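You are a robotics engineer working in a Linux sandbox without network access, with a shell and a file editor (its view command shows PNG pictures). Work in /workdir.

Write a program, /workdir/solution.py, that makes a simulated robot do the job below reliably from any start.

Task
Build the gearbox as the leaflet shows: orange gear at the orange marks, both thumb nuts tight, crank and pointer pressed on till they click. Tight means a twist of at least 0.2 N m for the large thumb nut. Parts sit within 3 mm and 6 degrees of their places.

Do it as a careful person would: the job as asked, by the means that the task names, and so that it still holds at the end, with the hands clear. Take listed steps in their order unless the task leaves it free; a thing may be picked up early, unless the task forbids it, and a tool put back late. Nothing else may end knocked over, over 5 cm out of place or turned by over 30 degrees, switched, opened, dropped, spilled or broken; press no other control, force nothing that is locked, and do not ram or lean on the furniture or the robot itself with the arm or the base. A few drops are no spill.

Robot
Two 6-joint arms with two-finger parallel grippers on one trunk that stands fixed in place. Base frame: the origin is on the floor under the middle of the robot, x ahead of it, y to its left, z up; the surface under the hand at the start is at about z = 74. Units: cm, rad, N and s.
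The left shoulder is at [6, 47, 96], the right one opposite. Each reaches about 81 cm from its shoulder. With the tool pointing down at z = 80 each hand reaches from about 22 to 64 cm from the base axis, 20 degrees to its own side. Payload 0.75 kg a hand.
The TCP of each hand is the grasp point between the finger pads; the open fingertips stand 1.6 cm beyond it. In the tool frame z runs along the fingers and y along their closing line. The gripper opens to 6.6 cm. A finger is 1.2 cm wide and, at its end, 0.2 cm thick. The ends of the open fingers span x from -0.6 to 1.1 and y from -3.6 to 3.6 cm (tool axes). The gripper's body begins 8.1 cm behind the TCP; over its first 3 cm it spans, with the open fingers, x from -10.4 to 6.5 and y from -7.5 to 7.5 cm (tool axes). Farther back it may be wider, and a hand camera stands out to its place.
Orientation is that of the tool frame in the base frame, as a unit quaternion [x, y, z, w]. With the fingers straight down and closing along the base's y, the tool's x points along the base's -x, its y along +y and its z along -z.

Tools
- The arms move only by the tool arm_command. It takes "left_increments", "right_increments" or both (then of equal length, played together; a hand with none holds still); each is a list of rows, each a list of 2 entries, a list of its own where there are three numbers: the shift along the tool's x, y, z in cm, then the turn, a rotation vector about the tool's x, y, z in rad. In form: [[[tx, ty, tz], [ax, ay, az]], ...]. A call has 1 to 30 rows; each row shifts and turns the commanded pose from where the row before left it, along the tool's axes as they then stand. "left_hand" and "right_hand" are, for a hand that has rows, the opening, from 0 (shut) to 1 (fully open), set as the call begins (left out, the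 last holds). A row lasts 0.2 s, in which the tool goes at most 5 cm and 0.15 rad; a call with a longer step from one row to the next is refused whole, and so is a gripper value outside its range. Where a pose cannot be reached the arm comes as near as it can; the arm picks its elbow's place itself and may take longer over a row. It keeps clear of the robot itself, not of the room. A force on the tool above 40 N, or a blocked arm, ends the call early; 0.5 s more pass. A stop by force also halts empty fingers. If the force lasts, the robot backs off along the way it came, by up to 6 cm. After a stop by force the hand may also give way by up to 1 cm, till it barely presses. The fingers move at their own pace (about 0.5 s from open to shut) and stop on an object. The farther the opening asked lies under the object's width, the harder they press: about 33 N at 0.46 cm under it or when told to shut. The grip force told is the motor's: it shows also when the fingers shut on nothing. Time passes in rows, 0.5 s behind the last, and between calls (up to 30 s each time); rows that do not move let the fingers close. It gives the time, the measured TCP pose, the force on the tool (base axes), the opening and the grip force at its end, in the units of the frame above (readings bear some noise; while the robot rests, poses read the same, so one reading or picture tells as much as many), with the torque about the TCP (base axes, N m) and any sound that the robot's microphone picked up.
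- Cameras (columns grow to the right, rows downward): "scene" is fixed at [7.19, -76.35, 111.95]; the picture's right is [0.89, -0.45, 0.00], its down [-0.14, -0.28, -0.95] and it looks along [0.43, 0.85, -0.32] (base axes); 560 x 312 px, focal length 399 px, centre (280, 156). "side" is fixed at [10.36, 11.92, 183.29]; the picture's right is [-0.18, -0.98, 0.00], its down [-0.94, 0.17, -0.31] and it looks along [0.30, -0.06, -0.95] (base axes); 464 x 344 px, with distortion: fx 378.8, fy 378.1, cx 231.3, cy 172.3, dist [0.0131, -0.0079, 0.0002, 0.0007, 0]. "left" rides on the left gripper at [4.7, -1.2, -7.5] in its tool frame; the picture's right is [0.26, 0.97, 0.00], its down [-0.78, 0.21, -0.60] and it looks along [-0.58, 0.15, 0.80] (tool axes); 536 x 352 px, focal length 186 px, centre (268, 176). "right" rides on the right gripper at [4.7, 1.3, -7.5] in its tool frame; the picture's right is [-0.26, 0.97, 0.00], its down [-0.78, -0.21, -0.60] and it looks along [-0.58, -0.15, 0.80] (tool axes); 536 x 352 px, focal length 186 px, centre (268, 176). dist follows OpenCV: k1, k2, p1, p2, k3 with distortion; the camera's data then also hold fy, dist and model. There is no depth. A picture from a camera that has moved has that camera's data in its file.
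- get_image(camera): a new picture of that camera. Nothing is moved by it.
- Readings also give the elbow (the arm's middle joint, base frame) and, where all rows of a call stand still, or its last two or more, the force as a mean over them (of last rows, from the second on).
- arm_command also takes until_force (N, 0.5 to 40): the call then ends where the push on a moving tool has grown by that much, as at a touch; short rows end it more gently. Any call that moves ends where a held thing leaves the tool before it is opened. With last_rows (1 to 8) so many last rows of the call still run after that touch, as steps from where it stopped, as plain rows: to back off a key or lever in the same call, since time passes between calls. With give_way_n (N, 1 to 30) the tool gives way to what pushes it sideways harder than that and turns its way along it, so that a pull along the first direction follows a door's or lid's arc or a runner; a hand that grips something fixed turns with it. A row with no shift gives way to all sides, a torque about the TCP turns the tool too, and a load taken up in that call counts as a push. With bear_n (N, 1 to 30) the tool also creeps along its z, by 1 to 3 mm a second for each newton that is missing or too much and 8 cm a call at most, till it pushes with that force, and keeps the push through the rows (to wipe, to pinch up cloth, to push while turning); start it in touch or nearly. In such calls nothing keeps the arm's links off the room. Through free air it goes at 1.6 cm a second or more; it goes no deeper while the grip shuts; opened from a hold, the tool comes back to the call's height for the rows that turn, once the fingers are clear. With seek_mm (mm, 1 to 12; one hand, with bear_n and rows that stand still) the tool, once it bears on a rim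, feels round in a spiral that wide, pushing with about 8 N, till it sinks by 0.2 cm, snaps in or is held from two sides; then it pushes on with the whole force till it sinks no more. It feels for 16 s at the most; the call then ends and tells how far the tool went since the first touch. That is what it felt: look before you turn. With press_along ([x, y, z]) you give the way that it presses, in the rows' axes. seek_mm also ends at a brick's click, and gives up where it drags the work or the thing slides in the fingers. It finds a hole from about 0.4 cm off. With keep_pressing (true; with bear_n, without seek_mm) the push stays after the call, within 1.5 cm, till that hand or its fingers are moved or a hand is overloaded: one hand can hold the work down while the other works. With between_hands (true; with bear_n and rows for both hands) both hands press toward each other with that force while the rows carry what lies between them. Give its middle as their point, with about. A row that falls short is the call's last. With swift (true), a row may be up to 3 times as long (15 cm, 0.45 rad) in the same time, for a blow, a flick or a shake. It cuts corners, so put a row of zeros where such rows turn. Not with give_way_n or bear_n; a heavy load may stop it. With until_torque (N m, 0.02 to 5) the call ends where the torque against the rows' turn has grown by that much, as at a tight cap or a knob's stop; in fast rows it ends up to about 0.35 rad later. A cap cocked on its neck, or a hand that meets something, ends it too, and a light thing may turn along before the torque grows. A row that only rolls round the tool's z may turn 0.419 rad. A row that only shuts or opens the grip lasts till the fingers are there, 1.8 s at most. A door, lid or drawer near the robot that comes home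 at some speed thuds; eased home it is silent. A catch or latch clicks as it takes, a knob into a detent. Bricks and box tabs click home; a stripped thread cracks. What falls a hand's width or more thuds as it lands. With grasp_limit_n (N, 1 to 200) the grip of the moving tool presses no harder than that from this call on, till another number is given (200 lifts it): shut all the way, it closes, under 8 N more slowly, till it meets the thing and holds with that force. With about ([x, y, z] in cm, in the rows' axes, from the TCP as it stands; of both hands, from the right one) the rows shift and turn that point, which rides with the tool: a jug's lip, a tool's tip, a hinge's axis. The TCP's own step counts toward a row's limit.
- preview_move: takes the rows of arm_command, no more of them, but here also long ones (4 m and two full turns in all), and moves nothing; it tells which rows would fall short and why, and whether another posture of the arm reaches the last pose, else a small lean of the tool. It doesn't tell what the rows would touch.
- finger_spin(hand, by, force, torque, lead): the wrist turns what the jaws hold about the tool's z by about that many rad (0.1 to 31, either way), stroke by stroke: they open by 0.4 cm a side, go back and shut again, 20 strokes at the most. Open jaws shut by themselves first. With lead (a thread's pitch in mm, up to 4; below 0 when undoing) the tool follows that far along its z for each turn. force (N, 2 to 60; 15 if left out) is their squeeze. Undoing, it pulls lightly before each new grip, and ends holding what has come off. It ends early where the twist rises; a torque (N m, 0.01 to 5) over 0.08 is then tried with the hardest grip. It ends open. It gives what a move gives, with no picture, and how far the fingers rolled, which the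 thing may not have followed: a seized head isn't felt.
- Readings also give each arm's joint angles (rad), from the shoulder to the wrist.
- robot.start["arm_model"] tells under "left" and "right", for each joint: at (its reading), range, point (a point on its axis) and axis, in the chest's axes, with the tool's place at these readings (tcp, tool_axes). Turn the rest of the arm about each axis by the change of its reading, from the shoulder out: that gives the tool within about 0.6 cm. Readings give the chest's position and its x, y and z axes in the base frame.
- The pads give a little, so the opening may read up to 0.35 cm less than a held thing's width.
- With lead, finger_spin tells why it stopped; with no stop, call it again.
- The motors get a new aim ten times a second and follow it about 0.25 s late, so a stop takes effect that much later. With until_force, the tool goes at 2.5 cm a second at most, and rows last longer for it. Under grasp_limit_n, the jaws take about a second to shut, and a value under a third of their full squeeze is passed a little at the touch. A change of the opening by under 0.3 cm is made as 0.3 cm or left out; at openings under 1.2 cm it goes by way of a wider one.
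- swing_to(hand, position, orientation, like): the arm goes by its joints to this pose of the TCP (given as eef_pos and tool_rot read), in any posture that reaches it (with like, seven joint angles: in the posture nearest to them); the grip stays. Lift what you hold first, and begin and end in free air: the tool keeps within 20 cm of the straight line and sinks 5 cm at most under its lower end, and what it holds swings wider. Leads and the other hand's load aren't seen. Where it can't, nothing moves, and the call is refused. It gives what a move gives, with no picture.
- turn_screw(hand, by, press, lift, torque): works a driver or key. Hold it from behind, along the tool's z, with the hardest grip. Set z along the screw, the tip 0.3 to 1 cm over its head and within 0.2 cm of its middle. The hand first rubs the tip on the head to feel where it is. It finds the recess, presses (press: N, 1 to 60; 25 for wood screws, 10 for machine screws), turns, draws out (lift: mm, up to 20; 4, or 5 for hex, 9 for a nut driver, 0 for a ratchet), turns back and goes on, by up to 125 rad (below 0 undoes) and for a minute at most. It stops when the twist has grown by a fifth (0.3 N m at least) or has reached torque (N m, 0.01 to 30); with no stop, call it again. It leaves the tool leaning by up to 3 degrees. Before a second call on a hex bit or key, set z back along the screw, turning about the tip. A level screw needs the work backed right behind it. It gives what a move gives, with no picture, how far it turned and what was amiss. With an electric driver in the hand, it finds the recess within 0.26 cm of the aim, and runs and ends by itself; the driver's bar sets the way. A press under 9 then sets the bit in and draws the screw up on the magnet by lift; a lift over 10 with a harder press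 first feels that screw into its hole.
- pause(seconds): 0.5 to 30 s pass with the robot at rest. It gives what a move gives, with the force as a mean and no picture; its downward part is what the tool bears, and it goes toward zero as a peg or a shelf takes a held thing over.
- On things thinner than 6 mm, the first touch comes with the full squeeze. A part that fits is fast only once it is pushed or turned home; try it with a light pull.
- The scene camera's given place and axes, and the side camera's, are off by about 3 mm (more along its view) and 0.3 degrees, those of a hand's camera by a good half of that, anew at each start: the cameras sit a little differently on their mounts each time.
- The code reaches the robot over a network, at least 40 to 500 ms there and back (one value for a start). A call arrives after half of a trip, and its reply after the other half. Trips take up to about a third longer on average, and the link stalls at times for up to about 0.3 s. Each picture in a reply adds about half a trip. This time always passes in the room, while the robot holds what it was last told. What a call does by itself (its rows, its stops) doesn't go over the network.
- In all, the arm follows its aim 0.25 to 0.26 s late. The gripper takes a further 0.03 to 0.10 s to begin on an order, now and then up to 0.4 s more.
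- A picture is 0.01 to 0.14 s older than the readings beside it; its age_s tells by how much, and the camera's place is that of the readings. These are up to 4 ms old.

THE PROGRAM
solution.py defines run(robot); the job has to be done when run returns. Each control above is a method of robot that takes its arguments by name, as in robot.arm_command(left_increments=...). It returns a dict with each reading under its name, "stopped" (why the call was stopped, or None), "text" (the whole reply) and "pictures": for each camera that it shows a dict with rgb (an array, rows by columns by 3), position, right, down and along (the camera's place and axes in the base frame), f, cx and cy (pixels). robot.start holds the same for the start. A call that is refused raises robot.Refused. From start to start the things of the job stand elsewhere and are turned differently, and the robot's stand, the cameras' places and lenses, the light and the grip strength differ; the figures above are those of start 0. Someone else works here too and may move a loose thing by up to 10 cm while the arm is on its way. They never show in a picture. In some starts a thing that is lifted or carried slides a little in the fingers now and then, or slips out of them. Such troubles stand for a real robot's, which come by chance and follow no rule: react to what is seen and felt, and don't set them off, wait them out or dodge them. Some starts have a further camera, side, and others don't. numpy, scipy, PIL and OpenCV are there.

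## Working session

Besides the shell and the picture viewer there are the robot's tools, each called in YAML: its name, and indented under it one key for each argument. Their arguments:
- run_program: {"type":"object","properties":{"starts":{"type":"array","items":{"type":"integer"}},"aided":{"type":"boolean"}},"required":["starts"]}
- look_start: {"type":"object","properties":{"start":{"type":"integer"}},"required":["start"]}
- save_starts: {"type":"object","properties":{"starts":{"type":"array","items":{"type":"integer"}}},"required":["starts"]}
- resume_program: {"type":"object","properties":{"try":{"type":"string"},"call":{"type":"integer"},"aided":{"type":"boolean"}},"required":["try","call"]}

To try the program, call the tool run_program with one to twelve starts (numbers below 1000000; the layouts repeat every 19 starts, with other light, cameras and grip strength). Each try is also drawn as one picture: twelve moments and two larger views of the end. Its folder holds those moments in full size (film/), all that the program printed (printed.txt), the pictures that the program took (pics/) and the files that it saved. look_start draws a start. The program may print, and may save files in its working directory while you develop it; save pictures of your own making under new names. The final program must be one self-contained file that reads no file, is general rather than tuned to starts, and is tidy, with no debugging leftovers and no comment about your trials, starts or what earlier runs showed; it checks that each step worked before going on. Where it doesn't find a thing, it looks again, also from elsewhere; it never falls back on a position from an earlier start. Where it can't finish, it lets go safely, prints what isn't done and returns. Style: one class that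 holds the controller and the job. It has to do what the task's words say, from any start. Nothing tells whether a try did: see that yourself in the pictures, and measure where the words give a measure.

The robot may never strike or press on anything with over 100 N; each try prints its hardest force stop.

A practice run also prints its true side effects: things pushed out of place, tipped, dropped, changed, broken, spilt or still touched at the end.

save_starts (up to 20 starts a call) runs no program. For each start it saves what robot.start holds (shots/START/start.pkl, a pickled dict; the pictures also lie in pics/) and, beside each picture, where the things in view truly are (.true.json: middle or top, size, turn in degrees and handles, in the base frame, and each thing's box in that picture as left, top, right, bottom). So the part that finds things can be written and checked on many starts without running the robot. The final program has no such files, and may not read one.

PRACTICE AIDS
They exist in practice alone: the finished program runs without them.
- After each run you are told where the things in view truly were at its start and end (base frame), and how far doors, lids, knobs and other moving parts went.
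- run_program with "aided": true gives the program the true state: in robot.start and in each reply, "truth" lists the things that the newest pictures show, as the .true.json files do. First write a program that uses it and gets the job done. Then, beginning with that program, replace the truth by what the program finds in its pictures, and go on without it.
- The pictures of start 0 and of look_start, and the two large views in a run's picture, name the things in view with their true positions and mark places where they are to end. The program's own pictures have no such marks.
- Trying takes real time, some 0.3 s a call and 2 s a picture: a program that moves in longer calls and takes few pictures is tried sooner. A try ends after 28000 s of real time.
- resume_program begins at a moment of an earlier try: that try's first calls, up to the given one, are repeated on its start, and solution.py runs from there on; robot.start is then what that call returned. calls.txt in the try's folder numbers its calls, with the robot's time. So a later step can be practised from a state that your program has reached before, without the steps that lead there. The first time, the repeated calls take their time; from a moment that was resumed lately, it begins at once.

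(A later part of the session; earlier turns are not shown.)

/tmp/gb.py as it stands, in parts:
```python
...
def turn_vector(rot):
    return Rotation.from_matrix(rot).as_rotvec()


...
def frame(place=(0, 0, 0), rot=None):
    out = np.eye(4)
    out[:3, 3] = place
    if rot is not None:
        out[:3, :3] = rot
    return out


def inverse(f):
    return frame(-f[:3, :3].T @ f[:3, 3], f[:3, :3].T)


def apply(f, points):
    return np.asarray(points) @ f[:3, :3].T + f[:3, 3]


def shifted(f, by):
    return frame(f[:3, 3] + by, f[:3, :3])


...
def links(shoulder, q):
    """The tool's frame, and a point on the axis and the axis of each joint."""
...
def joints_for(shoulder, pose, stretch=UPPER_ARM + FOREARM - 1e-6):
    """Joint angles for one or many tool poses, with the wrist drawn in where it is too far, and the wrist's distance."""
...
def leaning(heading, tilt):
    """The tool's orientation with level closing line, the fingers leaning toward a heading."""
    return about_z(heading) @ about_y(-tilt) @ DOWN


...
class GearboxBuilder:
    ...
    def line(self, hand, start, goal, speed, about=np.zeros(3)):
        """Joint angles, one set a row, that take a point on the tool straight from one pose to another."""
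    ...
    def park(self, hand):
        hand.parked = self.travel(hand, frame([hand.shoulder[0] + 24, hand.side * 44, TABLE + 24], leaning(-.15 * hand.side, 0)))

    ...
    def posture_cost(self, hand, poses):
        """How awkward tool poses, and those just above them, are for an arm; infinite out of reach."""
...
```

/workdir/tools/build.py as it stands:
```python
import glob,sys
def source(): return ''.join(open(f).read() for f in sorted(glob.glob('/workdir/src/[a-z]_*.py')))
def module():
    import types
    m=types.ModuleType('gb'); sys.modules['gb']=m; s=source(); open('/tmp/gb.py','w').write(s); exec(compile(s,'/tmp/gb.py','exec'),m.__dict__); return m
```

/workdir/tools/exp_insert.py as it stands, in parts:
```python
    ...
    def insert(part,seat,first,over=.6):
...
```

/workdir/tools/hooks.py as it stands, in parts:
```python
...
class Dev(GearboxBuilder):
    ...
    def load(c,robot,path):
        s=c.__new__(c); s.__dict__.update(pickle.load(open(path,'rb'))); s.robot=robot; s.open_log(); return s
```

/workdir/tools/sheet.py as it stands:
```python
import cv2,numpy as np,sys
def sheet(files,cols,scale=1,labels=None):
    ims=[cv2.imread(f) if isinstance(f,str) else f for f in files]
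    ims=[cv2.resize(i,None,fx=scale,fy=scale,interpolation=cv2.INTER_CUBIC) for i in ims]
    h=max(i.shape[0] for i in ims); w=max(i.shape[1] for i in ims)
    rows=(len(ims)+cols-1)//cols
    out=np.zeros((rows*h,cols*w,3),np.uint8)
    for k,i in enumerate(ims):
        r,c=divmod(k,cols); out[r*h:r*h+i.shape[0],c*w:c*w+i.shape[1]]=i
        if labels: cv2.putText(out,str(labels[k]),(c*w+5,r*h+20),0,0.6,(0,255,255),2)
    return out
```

```bash
cd /workdir; sed -n 365,470p runs/025_start47/log.txt | cut -c1-220
```

```text
[1210 2163s]   move r n=18 err [ 1.1 -0.3  0.9] F [ 0. -0.  0.] push 0.0 part [ 6.04  0.09 12.23] [-0. -0.]
[1211 2163s]   look r poin:1.0
[1212 2165s]   move r n=4 err [1.2 0.5 0.5] F [ 1. -0.  0.] push 0.0 part [ 6.02  0.08 10.7 ] [ 0. -0.]
[1213 2165s]   look r poin:0.9
[1214 2166s]   move r n=2 err [-0.7 -0.2 -2.1] F [1. 1. 2.] push 0.0 part [ 6.08 -0.11 10.44] [-0.  0.]
[1215 2166s]   look r poin:0.9
[1216 2168s]   move r n=2 err [-1.  -0.6 -2.1] F [-4. -3. -0.] push 0.0 part [ 6.12 -0.15 10.44] [-0.  0.]
[1217 2168s]   look r poin:0.8
[1218 2170s]   move r n=2 err [ 0.  -0.7 -0.4] F [-5. -5. -0.] push 0.0 part [ 6.13 -0.03 10.61] [ 0. -0.]
[1219 2170s]   look r poin:0.9
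[1220 2172s]   move r n=3 err [-0.1 -0.2 -1.4] F [-3. -3.  0.] push 0.0 part [ 6.09 -0.05 10.17] [0. 0.]
[1221 2173s]   move r n=2 err [ 0.2 -0.   0.1] F [1. 2. 2.] push 0.0 part [ 6.07 -0.02 10.02] [0. 0.]
[1222 2174s]   move r n=2 err [ 1.1  0.2 -0.9] F [ 3.  3. -0.] push 0.0 part [6.05 0.08 9.91] [ 0. -0.]
[1223 2174s]   look r poin:0.9
[1224 2176s]   move r n=3 err [-0.6 -0.1 -2.4] F [ 1. -0.  2.] push 4.0 part [ 6.01 -0.07  9.37] [0. 0.]
[1225 2177s]   move r n=3 err [0.6 1.1 2.6] F [0. 0. 8.] push 3.0 part [5.88 0.1  9.32] [ 0.01 -0.  ]
[1226 2178s]   move r n=3 err [1.5 1.7 2.9] F [ 1.  2. 12.] push 6.5 part [5.88 0.15 9.3 ] [ 0.01 -0.01]
[1227 2180s]   move r n=3 err [1.5 1.5 3.2] F [ 3.  2. 12.] push 10.0 part [5.96 0.08 9.3 ] [ 0.01 -0.01]
[1228 2181s]   move r n=3 err [1.2 1.1 2.8] F [ 1.  3. 14.] push 13.5 part [ 6.02 -0.01  9.28] [ 0.01 -0.01]
[1229 2182s]   move r n=3 err [0.9 0.8 2.9] F [ 2.  2. 18.] push 17.0 part [ 6.04 -0.03  9.26] [ 0.01 -0.01]
[1230 2184s]   !! arm_command None {'heard': 'snap'} 
[1230 2184s]   move r n=3 err [0.5 0.7 2.2] F [-3. -1. 17.] push 18.0 part [ 6.03 -0.06  9.17] [ 0.01 -0.01]
[1231 2185s]   move r n=3 err [0.3 0.7 3.1] F [-1.  0. 20.] push 18.0 part [ 6.02 -0.04  9.17] [ 0.01 -0.01]
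[1232 2187s]   move r n=3 err [0.3 0.7 3. ] F [-1. -1. 18.] push 18.0 part [ 6.01 -0.03  9.16] [ 0.01 -0.01]
[1233 2187s]   look r poin:0.7 brid:0.5
[1233 2187s] RELEASE pointer in base [6.   0.03 9.19] axis [ 0.018 -0.019] | est [ 44.95 -11.56  83.99] | true None
[1234 2188s]   move r n=2 err [ 0.2 -0.2  1.9] F [ 3.  3. -2.] push 0.0 part [6.01 0.06 9.37] [ 0.02 -0.02]
[1236 2191s]   move r n=6 err [0.1 0.  1.5] F [-0.  1. -1.] push 0.0 
[1237 2191s]   look r blue:0.7
[1238 2194s]   move r n=3 err [0.9 0.3 0.5] F [ 4.  5. -1.] push 0.0 
[1239 2194s]   look r poin:0.7 brid:0.7 bear:0.7
[1239 2194s]   TAMP [np.float64(14.0), np.float64(18.0), np.float64(22.0), np.float64(26.0)] 0.0 tilt 3
[1240 2196s]   move r n=3 err [-0.3  0.4  0.5] F [-0.  1.  1.] push 0.0 
[1241 2196s]   look r poin:0.6 brid:0.6
[1242 2197s]   move r n=3 err [-0.4 -0.6  0.2] F [-2. -0.  4.] push 2.0 tip [ 5.98  0.12 10.84]
[1243 2199s]   move r n=4 err [-0.9 -0.  -0.2] F [ 3.  3. 14.] push 14.0 tip [ 5.98  0.03 10.82]
[1243 2199s]   work 0 0.0
[1244 2202s]   move r n=9 err [-0.7 -0.3  0.3] F [-1.  0. 14.] push 14.0 tip [ 5.95  0.09 10.81]
[1245 2203s]   move r n=4 err [-1.3 -0.7 -0.1] F [ 0.  0. 19.] push 18.0 tip [ 6.01 -0.05 10.8 ]
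[1245 2203s]   work 0 0.0
[1246 2206s]   move r n=9 err [0.1 0.  0.5] F [-2. -1. 18.] push 18.0 tip [ 5.93  0.18 10.81]
[1247 2207s]   move r n=4 err [-1.8 -1.  -0.3] F [ 2.  3. 25.] push 22.0 tip [ 6.02 -0.01 10.78]
[1247 2207s]   work 0 0.0
[1248 2210s]   move r n=9 err [-0.3 -0.2  0.5] F [-3. -2. 21.] push 22.0 tip [ 5.94  0.13 10.79]
[1249 2211s]   move r n=4 err [-1.3 -0.5  0. ] F [ 2.  3. 29.] push 26.0 tip [ 6.   -0.01 10.8 ]
[1249 2211s]   work 0 0.0
[1250 2214s]   move r n=9 err [-2.  -1.1  0.6] F [ 4.  5. 18.] push 26.0 tip [ 6.02 -0.04 10.82]
[1251 2215s]   move r n=4 err [2.1 1.8 5.5] F [-2. -1. -1.] push 0.0 
[1252 2216s]   move r n=2 err [1.5 0.9 1. ] F [ 1.  2. -1.] push 0.0 
[1253 2218s]   move r n=4 err [ 0.4  0.2 -0.6] F [-0. -0. -2.] push 0.0 
[1255 2219s]   look r 
[1256 2222s]   move r n=5 err [ 0.4 -0.6  0.5] F [-1.  0.  1.] push 0.0 
[1257 2222s]   look r oran:0.3 poin:0.6 brid:0.6
[1257 2222s]   TAMP [np.float64(14.0), np.float64(18.0), np.float64(22.0), np.float64(26.0), np.float64(30.0)] 0.05 tilt 3
[1258 2224s]   move r n=3 err [ 0.6 -0.4 -0. ] F [0. 0. 1.] push 0.0 
[1259 2224s]   look r oran:0.3 poin:0.5 brid:0.6
[1260 2226s]   move r n=2 err [0.3 0.8 0.8] F [1. 2. 8.] push 2.0 tip [ 5.92  0.15 10.72]
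[1261 2227s]   move r n=4 err [-1.2 -1.6 -0.2] F [-1.  0. 13.] push 14.0 tip [ 6.1   0.02 10.7 ]
[1261 2227s]   work 0 0.05
[1262 2230s]   move r n=9 err [-0.3 -0.3  0.4] F [-0.  0. 14.] push 14.0 tip [ 6.02  0.08 10.7 ]
[1263 2232s]   move r n=4 err [-0.7 -0.6 -0.1] F [-1.  2. 19.] push 18.0 tip [ 6.09  0.02 10.69]
[1263 2232s]   work 0 0.05
[1264 2234s]   move r n=9 err [-0.1 -0.4  0.3] F [-3. -2. 17.] push 18.0 tip [ 6.05  0.1  10.69]
[1265 2236s]   move r n=4 err [-0.6 -0.1 -0.3] F [-1.  3. 27.] push 22.0 tip [ 6.09  0.05 10.66]
[1265 2236s]   work 0 0.05
[1266 2238s]   move r n=9 err [-0.9 -0.7  0.6] F [-2. -1. 21.] push 22.0 tip [ 6.08  0.03 10.68]
[1267 2240s]   move r n=4 err [-0.3  0.2 -0.2] F [ 4.  6. 32.] push 26.0 tip [ 6.08  0.02 10.65]
[1267 2240s]   work 0 0.05
[1268 2242s]   move r n=9 err [ 0.2 -0.2  0.7] F [-3. -1. 26.] push 26.0 tip [ 6.04  0.12 10.69]
[1269 2244s]   move r n=4 err [-0.7 -0.3 -0.5] F [ 1.  4. 37.] push 30.0 tip [ 6.1   0.08 10.64]
[1269 2244s]   work 0 0.05
[1270 2246s]   move r n=9 err [-0.4 -0.8  0.6] F [-4. -3. 29.] push 30.0 tip [ 6.09  0.06 10.67]
[1271 2248s]   move r n=4 err [0.5 0.9 0.8] F [ 1.  1. -2.] push 0.0 
[1272 2249s]   move r n=2 err [-0.5 -0.1  0.4] F [ 0.  1. -2.] push 0.0 
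[1273 2250s]   move r n=4 err [-0.3 -0.3  0.2] F [ 0. -0. -3.] push 0.0 
[1275 2252s]   look r oran:0.3
[1276 2255s]   move r n=5 err [ 0.  -1.1  0.6] F [0. 0. 1.] push 0.0 
[1277 2255s]   look r oran:0.2 poin:0.6 brid:0.6
[1277 2255s]   TAMP [np.float64(14.0), np.float64(18.0), np.float64(22.0), np.float64(26.0), np.float64(30.0), np.float64(34.0)] 0.1 tilt 4
[1278 2257s]   move r n=3 err [ 0.2  0.1 -0.1] F [-0. -0.  2.] push 0.0 
[1279 2257s]   look r oran:0.3 poin:0.6 brid:0.5
[1280 2258s]   move r n=3 err [0.5 0.4 3. ] F [-0. -0. 10.] push 2.0 tip [ 5.99  0.19 10.8 ]
[1281 2260s]   move r n=4 err [-0.4 -1.8 -0.4] F [-0.  3. 15.] push 14.0 tip [ 6.19  0.15 10.76]
[1281 2260s]   work 0 0.1
[1282 2262s]   move r n=9 err [-0.7 -1.1  0.6] F [-2. -2. 12.] push 14.0 tip [ 6.15  0.06 10.78]
[1283 2264s]   move r n=4 err [-0.9 -0.3 -0.1] F [ 0.  3. 18.] push 18.0 tip [ 6.21 -0.01 10.77]
[1283 2264s]   work 0 0.1
[1284 2267s]   move r n=9 err [-0.7 -0.2  0.4] F [-0. -0. 18.] push 18.0 tip [ 6.06  0.07 10.77]
[1285 2268s]   move r n=4 err [-0.7 -1.2 -0.3] F [ 1.  4. 26.] push 22.0 tip [ 6.22  0.02 10.74]
[1285 2268s]   work 0 0.1
[1286 2271s]   move r n=9 err [-0.9 -0.8  0.5] F [-2. -2. 22.] push 22.0 tip [ 6.12  0.04 10.75]
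[1287 2272s]   move r n=4 err [-0.5 -0.3 -0.1] F [ 2.  5. 33.] push 26.0 tip [ 6.2   0.03 10.74]
[1287 2272s]   work 0 0.1
[1288 2275s]   move r n=9 err [-0.3 -1.   0.5] F [-4. -2. 25.] push 26.0 tip [ 6.15  0.09 10.75]
[1289 2276s]   move r n=4 err [-0.8  0.1 -0.3] F [ 2.  5. 38.] push 30.0 tip [ 6.2   0.05 10.72]
[1289 2276s]   work 0 0.1
[1290 2279s]   move r n=9 err [-0.7 -1.   0.5] F [-2. -2. 30.] push 30.0 tip [ 6.15  0.06 10.74]
[1291 2280s]   !! arm_command stopped in row 3 (right hand): the force on the tool passed its limit at 45 N (the readings are from after the stop); the commanded pose is now the measured one {'stopped in row 3 (right han
[1291 2280s]   move r n=4 err [-1.   2.1  0.9] F [1. 2. 2.] push 34.0 tip [ 5.97  0.   10.82]
[1292 2282s]   move r n=4 err [-1.1 -0.9 -0.2] F [-0. -0.  0.] push 0.0 
[1293 2283s]   move r n=2 err [-0.4 -0.7 -2.8] F [-1. -0. -2.] push 0.0 
[1294 2284s]   move r n=4 err [-0.3 -2.  -3.8] F [ 0. -0. -2.] push 0.0 
[1296 2286s]   look r oran:0.3 brid:0.7
[1296 2286s] Traceback (most recent call last):
  File "/workdir/tools/hooks.py", line 64, in run_steps
    n=s.ncall; s.log('=== STEP',k,step.parts[0].name); s.nut=None; s.fit(step)
```

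```bash
cd /workdir; cat tools/off.py tools/sv.py tools/t_vote.py tools/ov.py; cat solution.py; ls runs/014_start19 | head -20; df -h /workdir | tail -1; grep -n "OUT OF REACH" runs/025_start47/log.txt | cut -c1-200
```

```text
import sys,time,pickle,glob; sys.path.insert(0,'/workdir/tools')
import build; gb=build.module(); from gb import *
from sheet import sheet
import dev
np.set_printoptions(precision=3,suppress=True,linewidth=200)
def tpose(t,shape):
    z=t['foot_top_z'][0]; return frame([*t['centre'][:2],z],about_z(np.radians(t['yaw'])))
def groups(b): return {'gearbox base':[b.base],'red-sealed bearing':b.bearings,'pillar sleeve':b.sleeves,'bearing bridge':[b.bridge],'large thumb nut':b.nuts,'hand crank':[b.crank],'pointer cap':[b.pointer],**{g.name+' shaft':[g] for g in b.gears}}
def from_truth(b,T,sig=(.3,.3,.05,.005,.005,.03)):
    for name,L in groups(b).items():
        for th,t in zip(L,[t for t in T if t['name']==name]):
            if t['tilt']<5: b.assume(th,tpose(t,th.shape),sig if th is not b.base else (.05,.05,.01,.001,.001,.006))
def overlay(b,view,things=None,scale=2,crop=None):
    im=cv2.resize((255*np.clip(view.rgb[...,::-1]/255,0,1)**.8).astype(np.uint8),None,fx=scale,fy=scale,interpolation=cv2.INTER_CUBIC)
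    seen=b.in_view(view); tc=inverse(b.pose_of(view.hand.camera))
    for t in things or seen:
        s=b.visible_outline(view,t,seen)
        if not len(s.points): continue
        px=project(view,apply(tc@b.pose_of(t),s.points)); col=(255,255,0) if t.support is None else (0,255,0) if t.support>.6 else (0,0,255)
        if 'green' in t.name and col[0]==col[2]==0: col=(255,0,255)
        for p in px: cv2.circle(im,tuple(np.round((p+.5)*scale*8-4).astype(int)),5,col,-1,cv2.LINE_AA,3)
    return im if crop is None else im[crop[1]*scale:crop[3]*scale,crop[0]*scale:crop[2]*scale]
class Fake:
    def __init__(s,start): s.start=start
    def get_image(s,camera): return {'pictures':{camera:s.pic}}
from off import *
def survey(n):
    d=pickle.load(open(glob.glob(f'/workdir/runs/01[45]_start{n}/survey.pkl')[-1],'rb')); rb=Fake(d['start']); b=GearboxBuilder(rb); return d,rb,b
def shot(b,rb,s):
    for h in b.hands: b.read(h,s['reply'])
    rb.pic=s['pic']; return b.photograph([h for h in b.hands if h.name==s['hand']][0])
def all_truth(d):
    T={}
    for s in d['shots']:
        for t in s['truth']: T[t['name'],tuple(np.round(np.array(t['centre'])/2))]=t
    return list(T.values())
def true_err(b,T,part):
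    name=[n for n,L in groups(b).items() if any(p is part for p in L)]
    c=apply(b.pose_of(part),part.shape.centre)
    if not name: return f'{c.round(1)}t{np.degrees(tilt_of(part.pose)):.0f}'
    t=min([t for t in T if t['name']==name[0]],key=lambda t:np.linalg.norm(c-t['centre'])); e=c-t['centre']
    if part is b.base: e[2]=0
    dt=np.degrees(tilt_of(part.pose))-t['tilt']
    return f'{np.linalg.norm(e):.1f}'+(f'/t{dt:.0f}' if abs(dt)>6 else '')
def replay(n):
    d,rb,b=survey(n); V=[]
    for s in d['shots']:
        v=shot(b,rb,s)
        if s['tag']=='mount': b.fit_mount(v); continue
        if s['tag']=='find':
            f=b.recognise([v],b.base.shape,1.)
            if f:
                if b.base.pose is None: b.assume(b.base,f[0].pose,[4,4,.01,.001,.001,.3])
                b.sight(v,b.base,f[0].pose)
        else:
            b.cov[v.hand.at, v.hand.at][6:, 6:] += np.diag(np.square(.25 * JOINT_WANDER)); b.correct(v,b.in_view(v,32.)); b.map_table(v)
            if s['tag']=='cal': b.find_leaflet()
        V.append(v)
    return d,rb,b,V
from sv import *
n=int(sys.argv[1]); d,rb,b,V=replay(n); T=all_truth(d)
name=sys.argv[2]; part=groups(b)[name][0]; kind=part.shape
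t=[t for t in T if t['name']==name][int(sys.argv[3])]; pose=tpose(t,kind); print(t['centre'])
ims=[]
for k,v in enumerate(V):
    v.blobs=b.blobs(v,kind); r=b.votes(kind,pose,[v],1.)
    c=apply(inverse(v.camera)@pose,kind.centre); px=project(v,c[None])[0]
    if c[2]>5 and -20<px[0]<556 and -20<px[1]<250 and np.linalg.norm(c)<50:
        w=max(2.5*kind.radius*v.f/c[2],30); M=np.c_[np.eye(2)*200/w,100-px*200/w]
        im=np.clip(v.rgb[...,::-1],0,255).astype(np.uint8); im=cv2.warpAffine(im,M,(200,200))
        m=cv2.warpAffine((sum(x.astype(np.uint8) for x in v.masks[kind.colour])*80).astype(np.uint8),M,(200,200),flags=0)
        dr=cv2.warpAffine((paint(v,kind.looks,inverse(v.camera)@pose,v.free.shape)==COLOURS.index(kind.colour)).astype(np.uint8)*255,M,(200,200),flags=0)
        u=cv2.warpAffine((~v.usable).astype(np.uint8)*150,M,(200,200),flags=0)
        o=np.dstack([u,m,dr]); cv2.putText(o,f'{k} '+(f'{r[0][0]:.2f} w{r[0][1]} {"B" if r[0][2] else "-"}' if r else 'none'),(2,14),0,.5,(255,255,255))
        ims.append(np.hstack([im,o]))
cv2.imwrite('/workdir/view/a.png',sheet(ims[:16],4,1))
import sys,cv2,glob,numpy as np
from sheet import sheet
run=glob.glob(f'/workdir/runs/{sys.argv[1]}*')[0]; a=sys.argv[2:]
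crop=(236,60,836,460); cols=2; sc=1
while not a[0].isdigit():
    o=a.pop(0)
    if o=='full': crop=None; sc=.6
    elif o=='small': cols=3; sc=.7
    elif o.startswith('c='): crop=tuple(map(int,o[2:].split(',')))
    elif o.startswith('s='): sc=float(o[2:])
    elif o.startswith('n='): cols=int(o[2:])
ims=[cv2.imread(glob.glob(f'{run}/ov/{int(n):04d}*.jpg')[0]) for n in a]
if crop: ims=[i[crop[1]:crop[3],crop[0]:crop[2]] for i in ims]
cv2.imwrite('/workdir/view/a.png',sheet(ims,cols,sc,a))
import sys; sys.path.insert(0,'/workdir/tools')
from hooks import *
def run(robot):
    b=Dev.load(robot,'/workdir/runs/020_start47/s15.pkl'); b.clicks=0
    b.pointer.shape=pointer_shape(); b.crank.shape=crank_shape()
    for h in b.hands: h.synced=False; h.bias*=0
    b.run_steps(only=[18]); b.run_steps(only=[17])
/dev/vda        252G  3.4G   78G   5% /
189:[1051 1859s]   !! arm_command None {} OUT OF REACH
192:[1053 1860s]   !! arm_command None {} OUT OF REACH
195:[1055 1861s]   !! arm_command None {} OUT OF REACH
199:[1058 1864s]   !! arm_command None {} OUT OF REACH
261:[1119 1995s]   !! arm_command None {} OUT OF REACH
264:[1121 1996s]   !! arm_command None {} OUT OF REACH
267:[1123 1998s]   !! arm_command None {} OUT OF REACH
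270:[1125 1999s]   !! arm_command None {} OUT OF REACH
329:[1180 2112s]   !! arm_command None {} OUT OF REACH
332:[1182 2114s]   !! arm_command None {} OUT OF REACH
335:[1184 2115s]   !! arm_command None {} OUT OF REACH
338:[1186 2116s]   !! arm_command None {} OUT OF REACHls: cannot access 'runs/014_start19': No such file or directory
```

```bash
cd /workdir; cat > solution.py <<'EOF'
import sys; sys.path.insert(0,'/workdir/tools')
from hooks import *
def run(robot):
    b=Dev(robot)
    for h in b.hands: b.park(h)
    rng=np.random.default_rng(int(os.getcwd().split('start')[-1])); out=[]
    n=0; t0=time.time()
    while n<250 and time.time()-t0<420:
        h=b.hands[rng.integers(2)]
        p=np.array([rng.uniform(16,42),h.side*rng.uniform(-22,45),rng.choice([76,76,80,86])])
        goal=frame(p,leaning(rng.uniform(-np.pi,np.pi),rng.choice([0,.3,.6,.9,.9,1.2,1.55])))
        if not np.isfinite(b.posture_cost(h,goal[None])[0]): continue
        w=goal[:3,3]-20*goal[:3,2]
        if np.hypot(*w[:2])>34 and np.hypot(*p[:2])>30: continue
        q0=joints_for(h.shoulder,h.command)[0]; up=shifted(goal,12*UP); q1=joints_for(h.shoulder,up)[0]
        poses=[links(h.shoulder,q0+(q1-q0)*s)[0] for s in np.linspace(.2,1,5)]+[goal]
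        rows=[];at=h.command
        for P in poses:
            s=inverse(at)@P; rows.append([s[:3,3].tolist(),turn_vector(s[:3,:3]).tolist()]); at=P
        try: r=robot.preview_move(**{h.name+'_increments':rows})
        except robot.Refused as e: r={'text':'REFUSED '+str(e)}
        out.append((h.name,goal,r['text'])); n+=1
    pickle.dump(out,open('prev.pkl','wb')); print(n,time.time()-t0)
    for o in out[:6]: print(o[2][:400])
EOF
```

```text
(no output)
```

run_program:
  starts: [47,43]
  aided: true

```text
start 47: the program ran to its end; ended at 68 s after 254 calls; force stops 0; side effects: none; picture: runs/026_start47/film.png
truly, at the start (base frame, cm): gearbox base middle [45.4, -6.2, 79.0], turned -87.0 degrees; orange gear shaft middle [55.5, 16.7, 79.0], turned -62.0 degrees; blue gear shaft middle [34.4, -2.0, 77.8], turned 96.0 degrees; yellow gear shaft middle [33.2, 23.2, 77.8], turned -67.0 degrees; green gear shaft middle [42.8, 40.7, 78.6], turned -139.0 degrees; red-sealed bearing middle [49.6, -23.3, 75.3], turned -92.0 degrees; red-sealed bearing middle [49.4, -28.3, 75.3], turned -92.0 degrees; red-sealed bearing middle [49.3, -33.2, 75.3], turned -92.0 degrees; red-sealed bearing middle [49.2, -38.2, 75.3], turned -92.0 degrees; red-sealed bearing middle [43.4, -23.1, 75.3], turned -92.0 degrees; red-sealed bearing middle [43.2, -28.1, 75.3], turned -92.0 degrees; red-sealed bearing middle [43.1, -33.1, 75.3], turned -92.0 degrees; red-sealed bearing middle [43.0, -38.1, 75.3], turned -92.0 degrees; bearing bridge middle [55.6, -33.4, 75.8], turned -92.0 degrees; pillar sleeve middle [51.2, 28.1, 76.9], turned -70.0 degrees; pillar sleeve middle [51.6, 42.2, 76.5], turned -120.0 degrees
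truly, at the end (base frame, cm): gearbox base middle [45.4, -6.2, 79.0], turned -87.0 degrees; orange gear shaft middle [55.5, 16.7, 79.0], turned -62.0 degrees; blue gear shaft middle [34.4, -2.0, 77.8], turned 96.0 degrees; yellow gear shaft middle [33.2, 23.2, 77.8], turned -67.0 degrees; green gear shaft middle [42.8, 40.7, 78.6], turned -139.0 degrees; red-sealed bearing middle [49.6, -23.3, 75.3], turned -92.0 degrees; red-sealed bearing middle [49.4, -28.3, 75.3], turned -92.0 degrees; red-sealed bearing middle [49.3, -33.2, 75.3], turned -92.0 degrees; red-sealed bearing middle [49.2, -38.2, 75.3], turned -92.0 degrees; red-sealed bearing middle [43.4, -23.1, 75.3], turned -92.0 degrees; red-sealed bearing middle [43.2, -28.1, 75.3], turned -92.0 degrees; red-sealed bearing middle [43.1, -33.1, 75.3], turned -92.0 degrees; red-sealed bearing middle [43.0, -38.1, 75.3], turned -92.0 degrees; bearing bridge middle [55.6, -33.4, 75.8], turned -92.0 degrees; pillar sleeve middle [51.2, 28.1, 76.9], turned -70.0 degrees; pillar sleeve middle [51.6, 42.2, 76.5], turned -120.0 degrees
250 53.826016664505005
every row is in reach
every row is in reach
every row is in reach
every row is in reach
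every row is in reach
every row is in reach

start 43: the program ran to its end; ended at 74 s after 254 calls; force stops 0; side effects: none; picture: runs/026_start43/film.png
truly, at the start (base frame, cm): gearbox base middle [46.2, 1.4, 79.0], turned -91.0 degrees; orange gear shaft middle [56.0, 33.6, 79.0], turned 0.0 degrees; blue gear shaft middle [35.6, 18.0, 77.8], turned 173.0 degrees; yellow gear shaft middle [36.1, 9.5, 77.8], turned 166.0 degrees; green gear shaft middle [36.1, 37.8, 78.6], turned -24.0 degrees; red-sealed bearing middle [50.6, -18.6, 75.3], turned -93.0 degrees; red-sealed bearing middle [50.3, -23.5, 75.3], turned -93.0 degrees; red-sealed bearing middle [50.0, -28.5, 75.3], turned -93.0 degrees; red-sealed bearing middle [49.7, -33.5, 75.3], turned -93.0 degrees; red-sealed bearing middle [44.4, -18.2, 75.3], turned -93.0 degrees; red-sealed bearing middle [44.1, -23.2, 75.3], turned -93.0 degrees; red-sealed bearing middle [43.8, -28.2, 75.3], turned -93.0 degrees; red-sealed bearing middle [43.5, -33.2, 75.3], turned -93.0 degrees; bearing bridge middle [56.3, -28.9, 75.8], turned -93.0 degrees; pillar sleeve middle [64.0, 31.5, 76.5], turned -28.0 degrees; pillar sleeve middle [34.8, -6.4, 76.5], turned 58.0 degrees
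truly, at the end (base frame, cm): gearbox base middle [46.2, 1.4, 79.0], turned -91.0 degrees; orange gear shaft middle [56.0, 33.6, 79.0], turned 0.0 degrees; blue gear shaft middle [35.6, 18.0, 77.8], turned 173.0 degrees; yellow gear shaft middle [36.1, 9.5, 77.8], turned 166.0 degrees; green gear shaft middle [36.1, 37.8, 78.6], turned -24.0 degrees; red-sealed bearing middle [50.6, -18.6, 75.3], turned -93.0 degrees; red-sealed bearing middle [50.3, -23.5, 75.3], turned -93.0 degrees; red-sealed bearing middle [50.0, -28.5, 75.3], turned -93.0 degrees; red-sealed bearing middle [49.7, -33.5, 75.3], turned -93.0 degrees; red-sealed bearing middle [44.4, -18.2, 75.3], turned -93.0 degrees; red-sealed bearing middle [44.1, -23.2, 75.3], turned -93.0 degrees; red-sealed bearing middle [43.8, -28.2, 75.3], turned -93.0 degrees; red-sealed bearing middle [43.5, -33.2, 75.3], turned -93.0 degrees; bearing bridge middle [56.3, -28.9, 75.8], turned -93.0 degrees; pillar sleeve middle [64.0, 31.5, 76.5], turned -28.0 degrees; pillar sleeve middle [34.8, -6.4, 76.5], turned 58.0 degrees
250 57.593445777893066
right hand would fall short: row 6 (row 6: the arm would meet the robot's body; short by 5.3 cm and 0.0 rad; no clear posture reaches the last pose from here)
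right hand would fall short: row 6 (row 6: the arm would meet the robot's body; short by 9.5 cm and 0.0 rad; no clear posture reaches the last pose from here)
every row is in reach
left hand would fall short: row 6 (row 6: the arm would meet the robot's body; short by 5.4 cm and 0.0 rad; no clear posture reaches the last pose from here)
every row is in reach
every row is in reach
```

```bash
cd /workdir/tools; cat > /tmp/pv.py <<'EOF'
import sys; sys.path.insert(0,'/workdir/tools')
from off import *
import re,collections
D=sum((pickle.load(open(f,'rb')) for f in glob.glob('/workdir/runs/026*/prev.pkl')),[])
print(collections.Counter(re.sub(r'[\d.]+','#',t)[:110] for _,_,t in D).most_common(12))
rows=[]
for h,g,t in D:
    w=g[:3,3]-20*g[:3,2]; m=g[:3,3]-10*g[:3,2]
    bad='row 6' in t; sh=re.findall(r'row 6: ([^;]*); short by ([\d.]+)',t)
    body=apply(g,np.vstack([p.points for p in HAND_BODY]))
    rows.append((round(body[:,0].min(),1),h[0],g[:3,3].round(0),w.round(0),round(np.degrees(np.arccos(-g[2,2]))),bad,sh, round(np.hypot(body[:,0],body[:,1]).min(),1)))
rows.sort(key=lambda r:r[0])
bad=[r for r in rows if r[5]]; good=[r for r in rows if not r[5]]
print(len(bad),len(good))
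import matplotlib
EOF
python /tmp/pv.py 2>&1 | tail -5
cat >> /tmp/pv.py <<'EOF'
EOF
sed -i 's/^import matplotlib//' /tmp/pv.py; cat >> /tmp/pv.py <<'EOF'
im=np.full((700,1400,3),255,np.uint8)
for (h,g,t) in D:
    bad='row 6' in t; col=(0,0,255) if bad else (0,160,0)
    if bad and 'body' not in t: col=(255,0,0)
    w=g[:3,3]-20*g[:3,2]
    body=apply(g,np.vstack([p.points for p in HAND_BODY])); k=np.argmin(np.hypot(body[:,0],np.maximum(np.abs(body[:,1])-8,0)))
    for off,p in ((0,w),(700,body[k])):
        cv2.circle(im,(int(off+350-p[1]*7),int(500-p[0]*12)),3,col,-1)
for off in (0,700):
    for x in range(0,41,10): cv2.line(im,(off,500-x*12),(off+690,500-x*12),(200,200,200)); cv2.putText(im,str(x),(off+2,498-x*12),0,.5,(0,0,0))
    for y in range(-40,41,10): cv2.line(im,(off+350-y*7,0),(off+350-y*7,690),(200,200,200)); cv2.putText(im,str(y),(off+352-y*7,690),0,.5,(0,0,0))
cv2.imwrite('/workdir/view/a.png',im)
EOF
python /tmp/pv.py | tail -2
```

```text
202 298
Traceback (most recent call last):
  File "/tmp/pv.py", line 15, in <module>
    import matplotlib
ModuleNotFoundError: No module named 'matplotlib'
[('every row is in reach', 297), ("right hand would fall short: row # (row #: the arm would meet the robot's body; short by # cm and # rad; no cl", 99), ("left hand would fall short: row # (row #: the arm would meet the robot's body; short by # cm and # rad; no cle", 96), ("right hand would fall short: row # (row #: the arm would meet the robot's body; short by # cm and # rad; anoth", 5), ("left hand would fall short: row # (row #: the arm would meet the robot's body; short by # cm and # rad; anothe", 2), ('left hand would fall short: row # (row #: joint # at its end (# is at the shoulder); short by # cm and # rad; ', 1)]
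202 298
```

View /workdir/view/a.png

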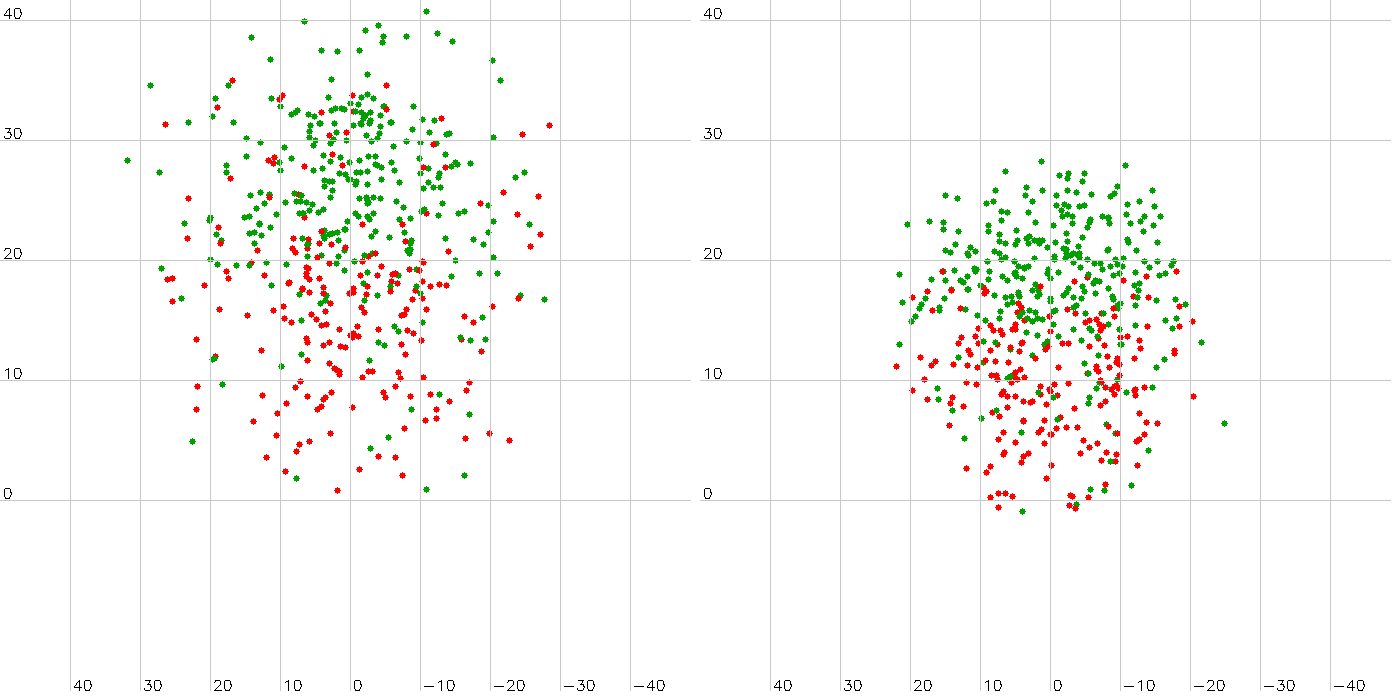

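```bash
cd /workdir/tools; cat > /tmp/pv2.py <<'EOF'
import sys; sys.path.insert(0,'/workdir/tools')
from off import *
import re
D=sum((pickle.load(open(f,'rb')) for f in glob.glob('/workdir/runs/026*/prev.pkl')),[])
P=np.vstack([p.points for p in HAND_BODY])
n=0
for h,g,t in D:
    body=apply(g,P); d=np.hypot(body[:,0],np.maximum(np.abs(body[:,1])-8,0)).min()
    if 'every' in t and d<9:
        n+=1
        if n<14: print(h,g[:3,3].round(0),(g[:3,3]-20*g[:3,2]).round(0),g[:3,0].round(1),round(d,1))
bad=np.array(['body' in t for _,_,t in D])
for name,pts in (('body',P),('axis',np.array([[0,0,z] for z in np.linspace(-20,0,6)])),('axis2',np.array([[0,0,z] for z in np.linspace(-20,0,6)]+[[-6,0,-11],[3,0,-9],[0,4,-10],[0,-4,-10]]))):
  for w in (0,4,8,12):
    d=np.array([np.hypot(np.maximum(apply(g,pts)[:,0],0),np.maximum(np.abs(apply(g,pts)[:,1])-w,0)).min() for _,g,_ in D])
    thr=d[bad].max(); print(name,w,'max bad',thr.round(1),np.sort(d[bad])[-4:].round(1),'good kept',(d[~bad]>thr).sum(),'of',(~bad).sum())
EOF
python /tmp/pv2.py
```

```text
right [ 17. -11.  86.] [ 4. -3. 98.] [-0.5  0.3 -0.8] 0.4
right [ 24. -14.  86.] [  9. -13.  98.] [-0.6  0.1 -0.8] 5.7
right [ 18. -19.  86.] [  2. -16.  98.] [-0.6  0.1 -0.8] 3.9
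left [21. -4. 86.] [ 5. -5. 98.] [-0.6 -0.  -0.8] 0.9
left [16. -6. 86.] [ 12.  -3. 105.] [-0.8  0.6 -0.3] 6.3
left [27. 10. 86.] [11. 10. 98.] [-0.6 -0.  -0.8] 7.0
left [17.  3. 86.] [ 17.   3. 106.] [-0.6  0.8  0. ] 9.0
left [16.  4. 86.] [ 16.   4. 106.] [1.  0.3 0. ] 5.6
left [19. -2. 86.] [ 13.  -4. 105.] [-0.9 -0.3 -0.3] 8.6
right [ 23. -10.  86.] [ 8. -9. 98.] [-0.6  0.  -0.8] 3.3
right [ 18. -28.  86.] [  7. -17.  98.] [-0.4  0.4 -0.8] 7.3
right [17. -4. 86.] [ 17.  -4. 106.] [ 0.9 -0.5  0. ] 6.7
left [ 22. -11.  86.] [ 13.  -5. 103.] [-0.7  0.5 -0.6] 8.0
body 0 max bad 26.2 [24.6 25.  25.2 26.2] good kept 29 of 298
body 4 max bad 23.7 [22.1 22.2 22.8 23.7] good kept 57 of 298
body 8 max bad 21.5 [19.8 20.4 20.4 21.5] good kept 85 of 298
body 12 max bad 19.4 [18.5 18.7 19.3 19.4] good kept 133 of 298
axis 0 max bad 33.4 [31.8 31.9 32.  33.4] good kept 6 of 298
axis 4 max bad 30.4 [28.7 29.  29.  30.4] good kept 40 of 298
axis 8 max bad 27.6 [25.7 26.4 26.6 27.6] good kept 69 of 298
axis 12 max bad 25.2 [24.  24.5 24.5 25.2] good kept 113 of 298
axis2 0 max bad 30.2 [27.9 29.  29.  30.2] good kept 28 of 298
axis2 4 max bad 27.0 [24.9 26.1 26.4 27. ] good kept 68 of 298
axis2 8 max bad 24.2 [23.1 23.6 24.  24.2] good kept 122 of 298
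axis2 12 max bad 22.5 [21.5 21.5 21.8 22.5] good kept 154 of 298
```

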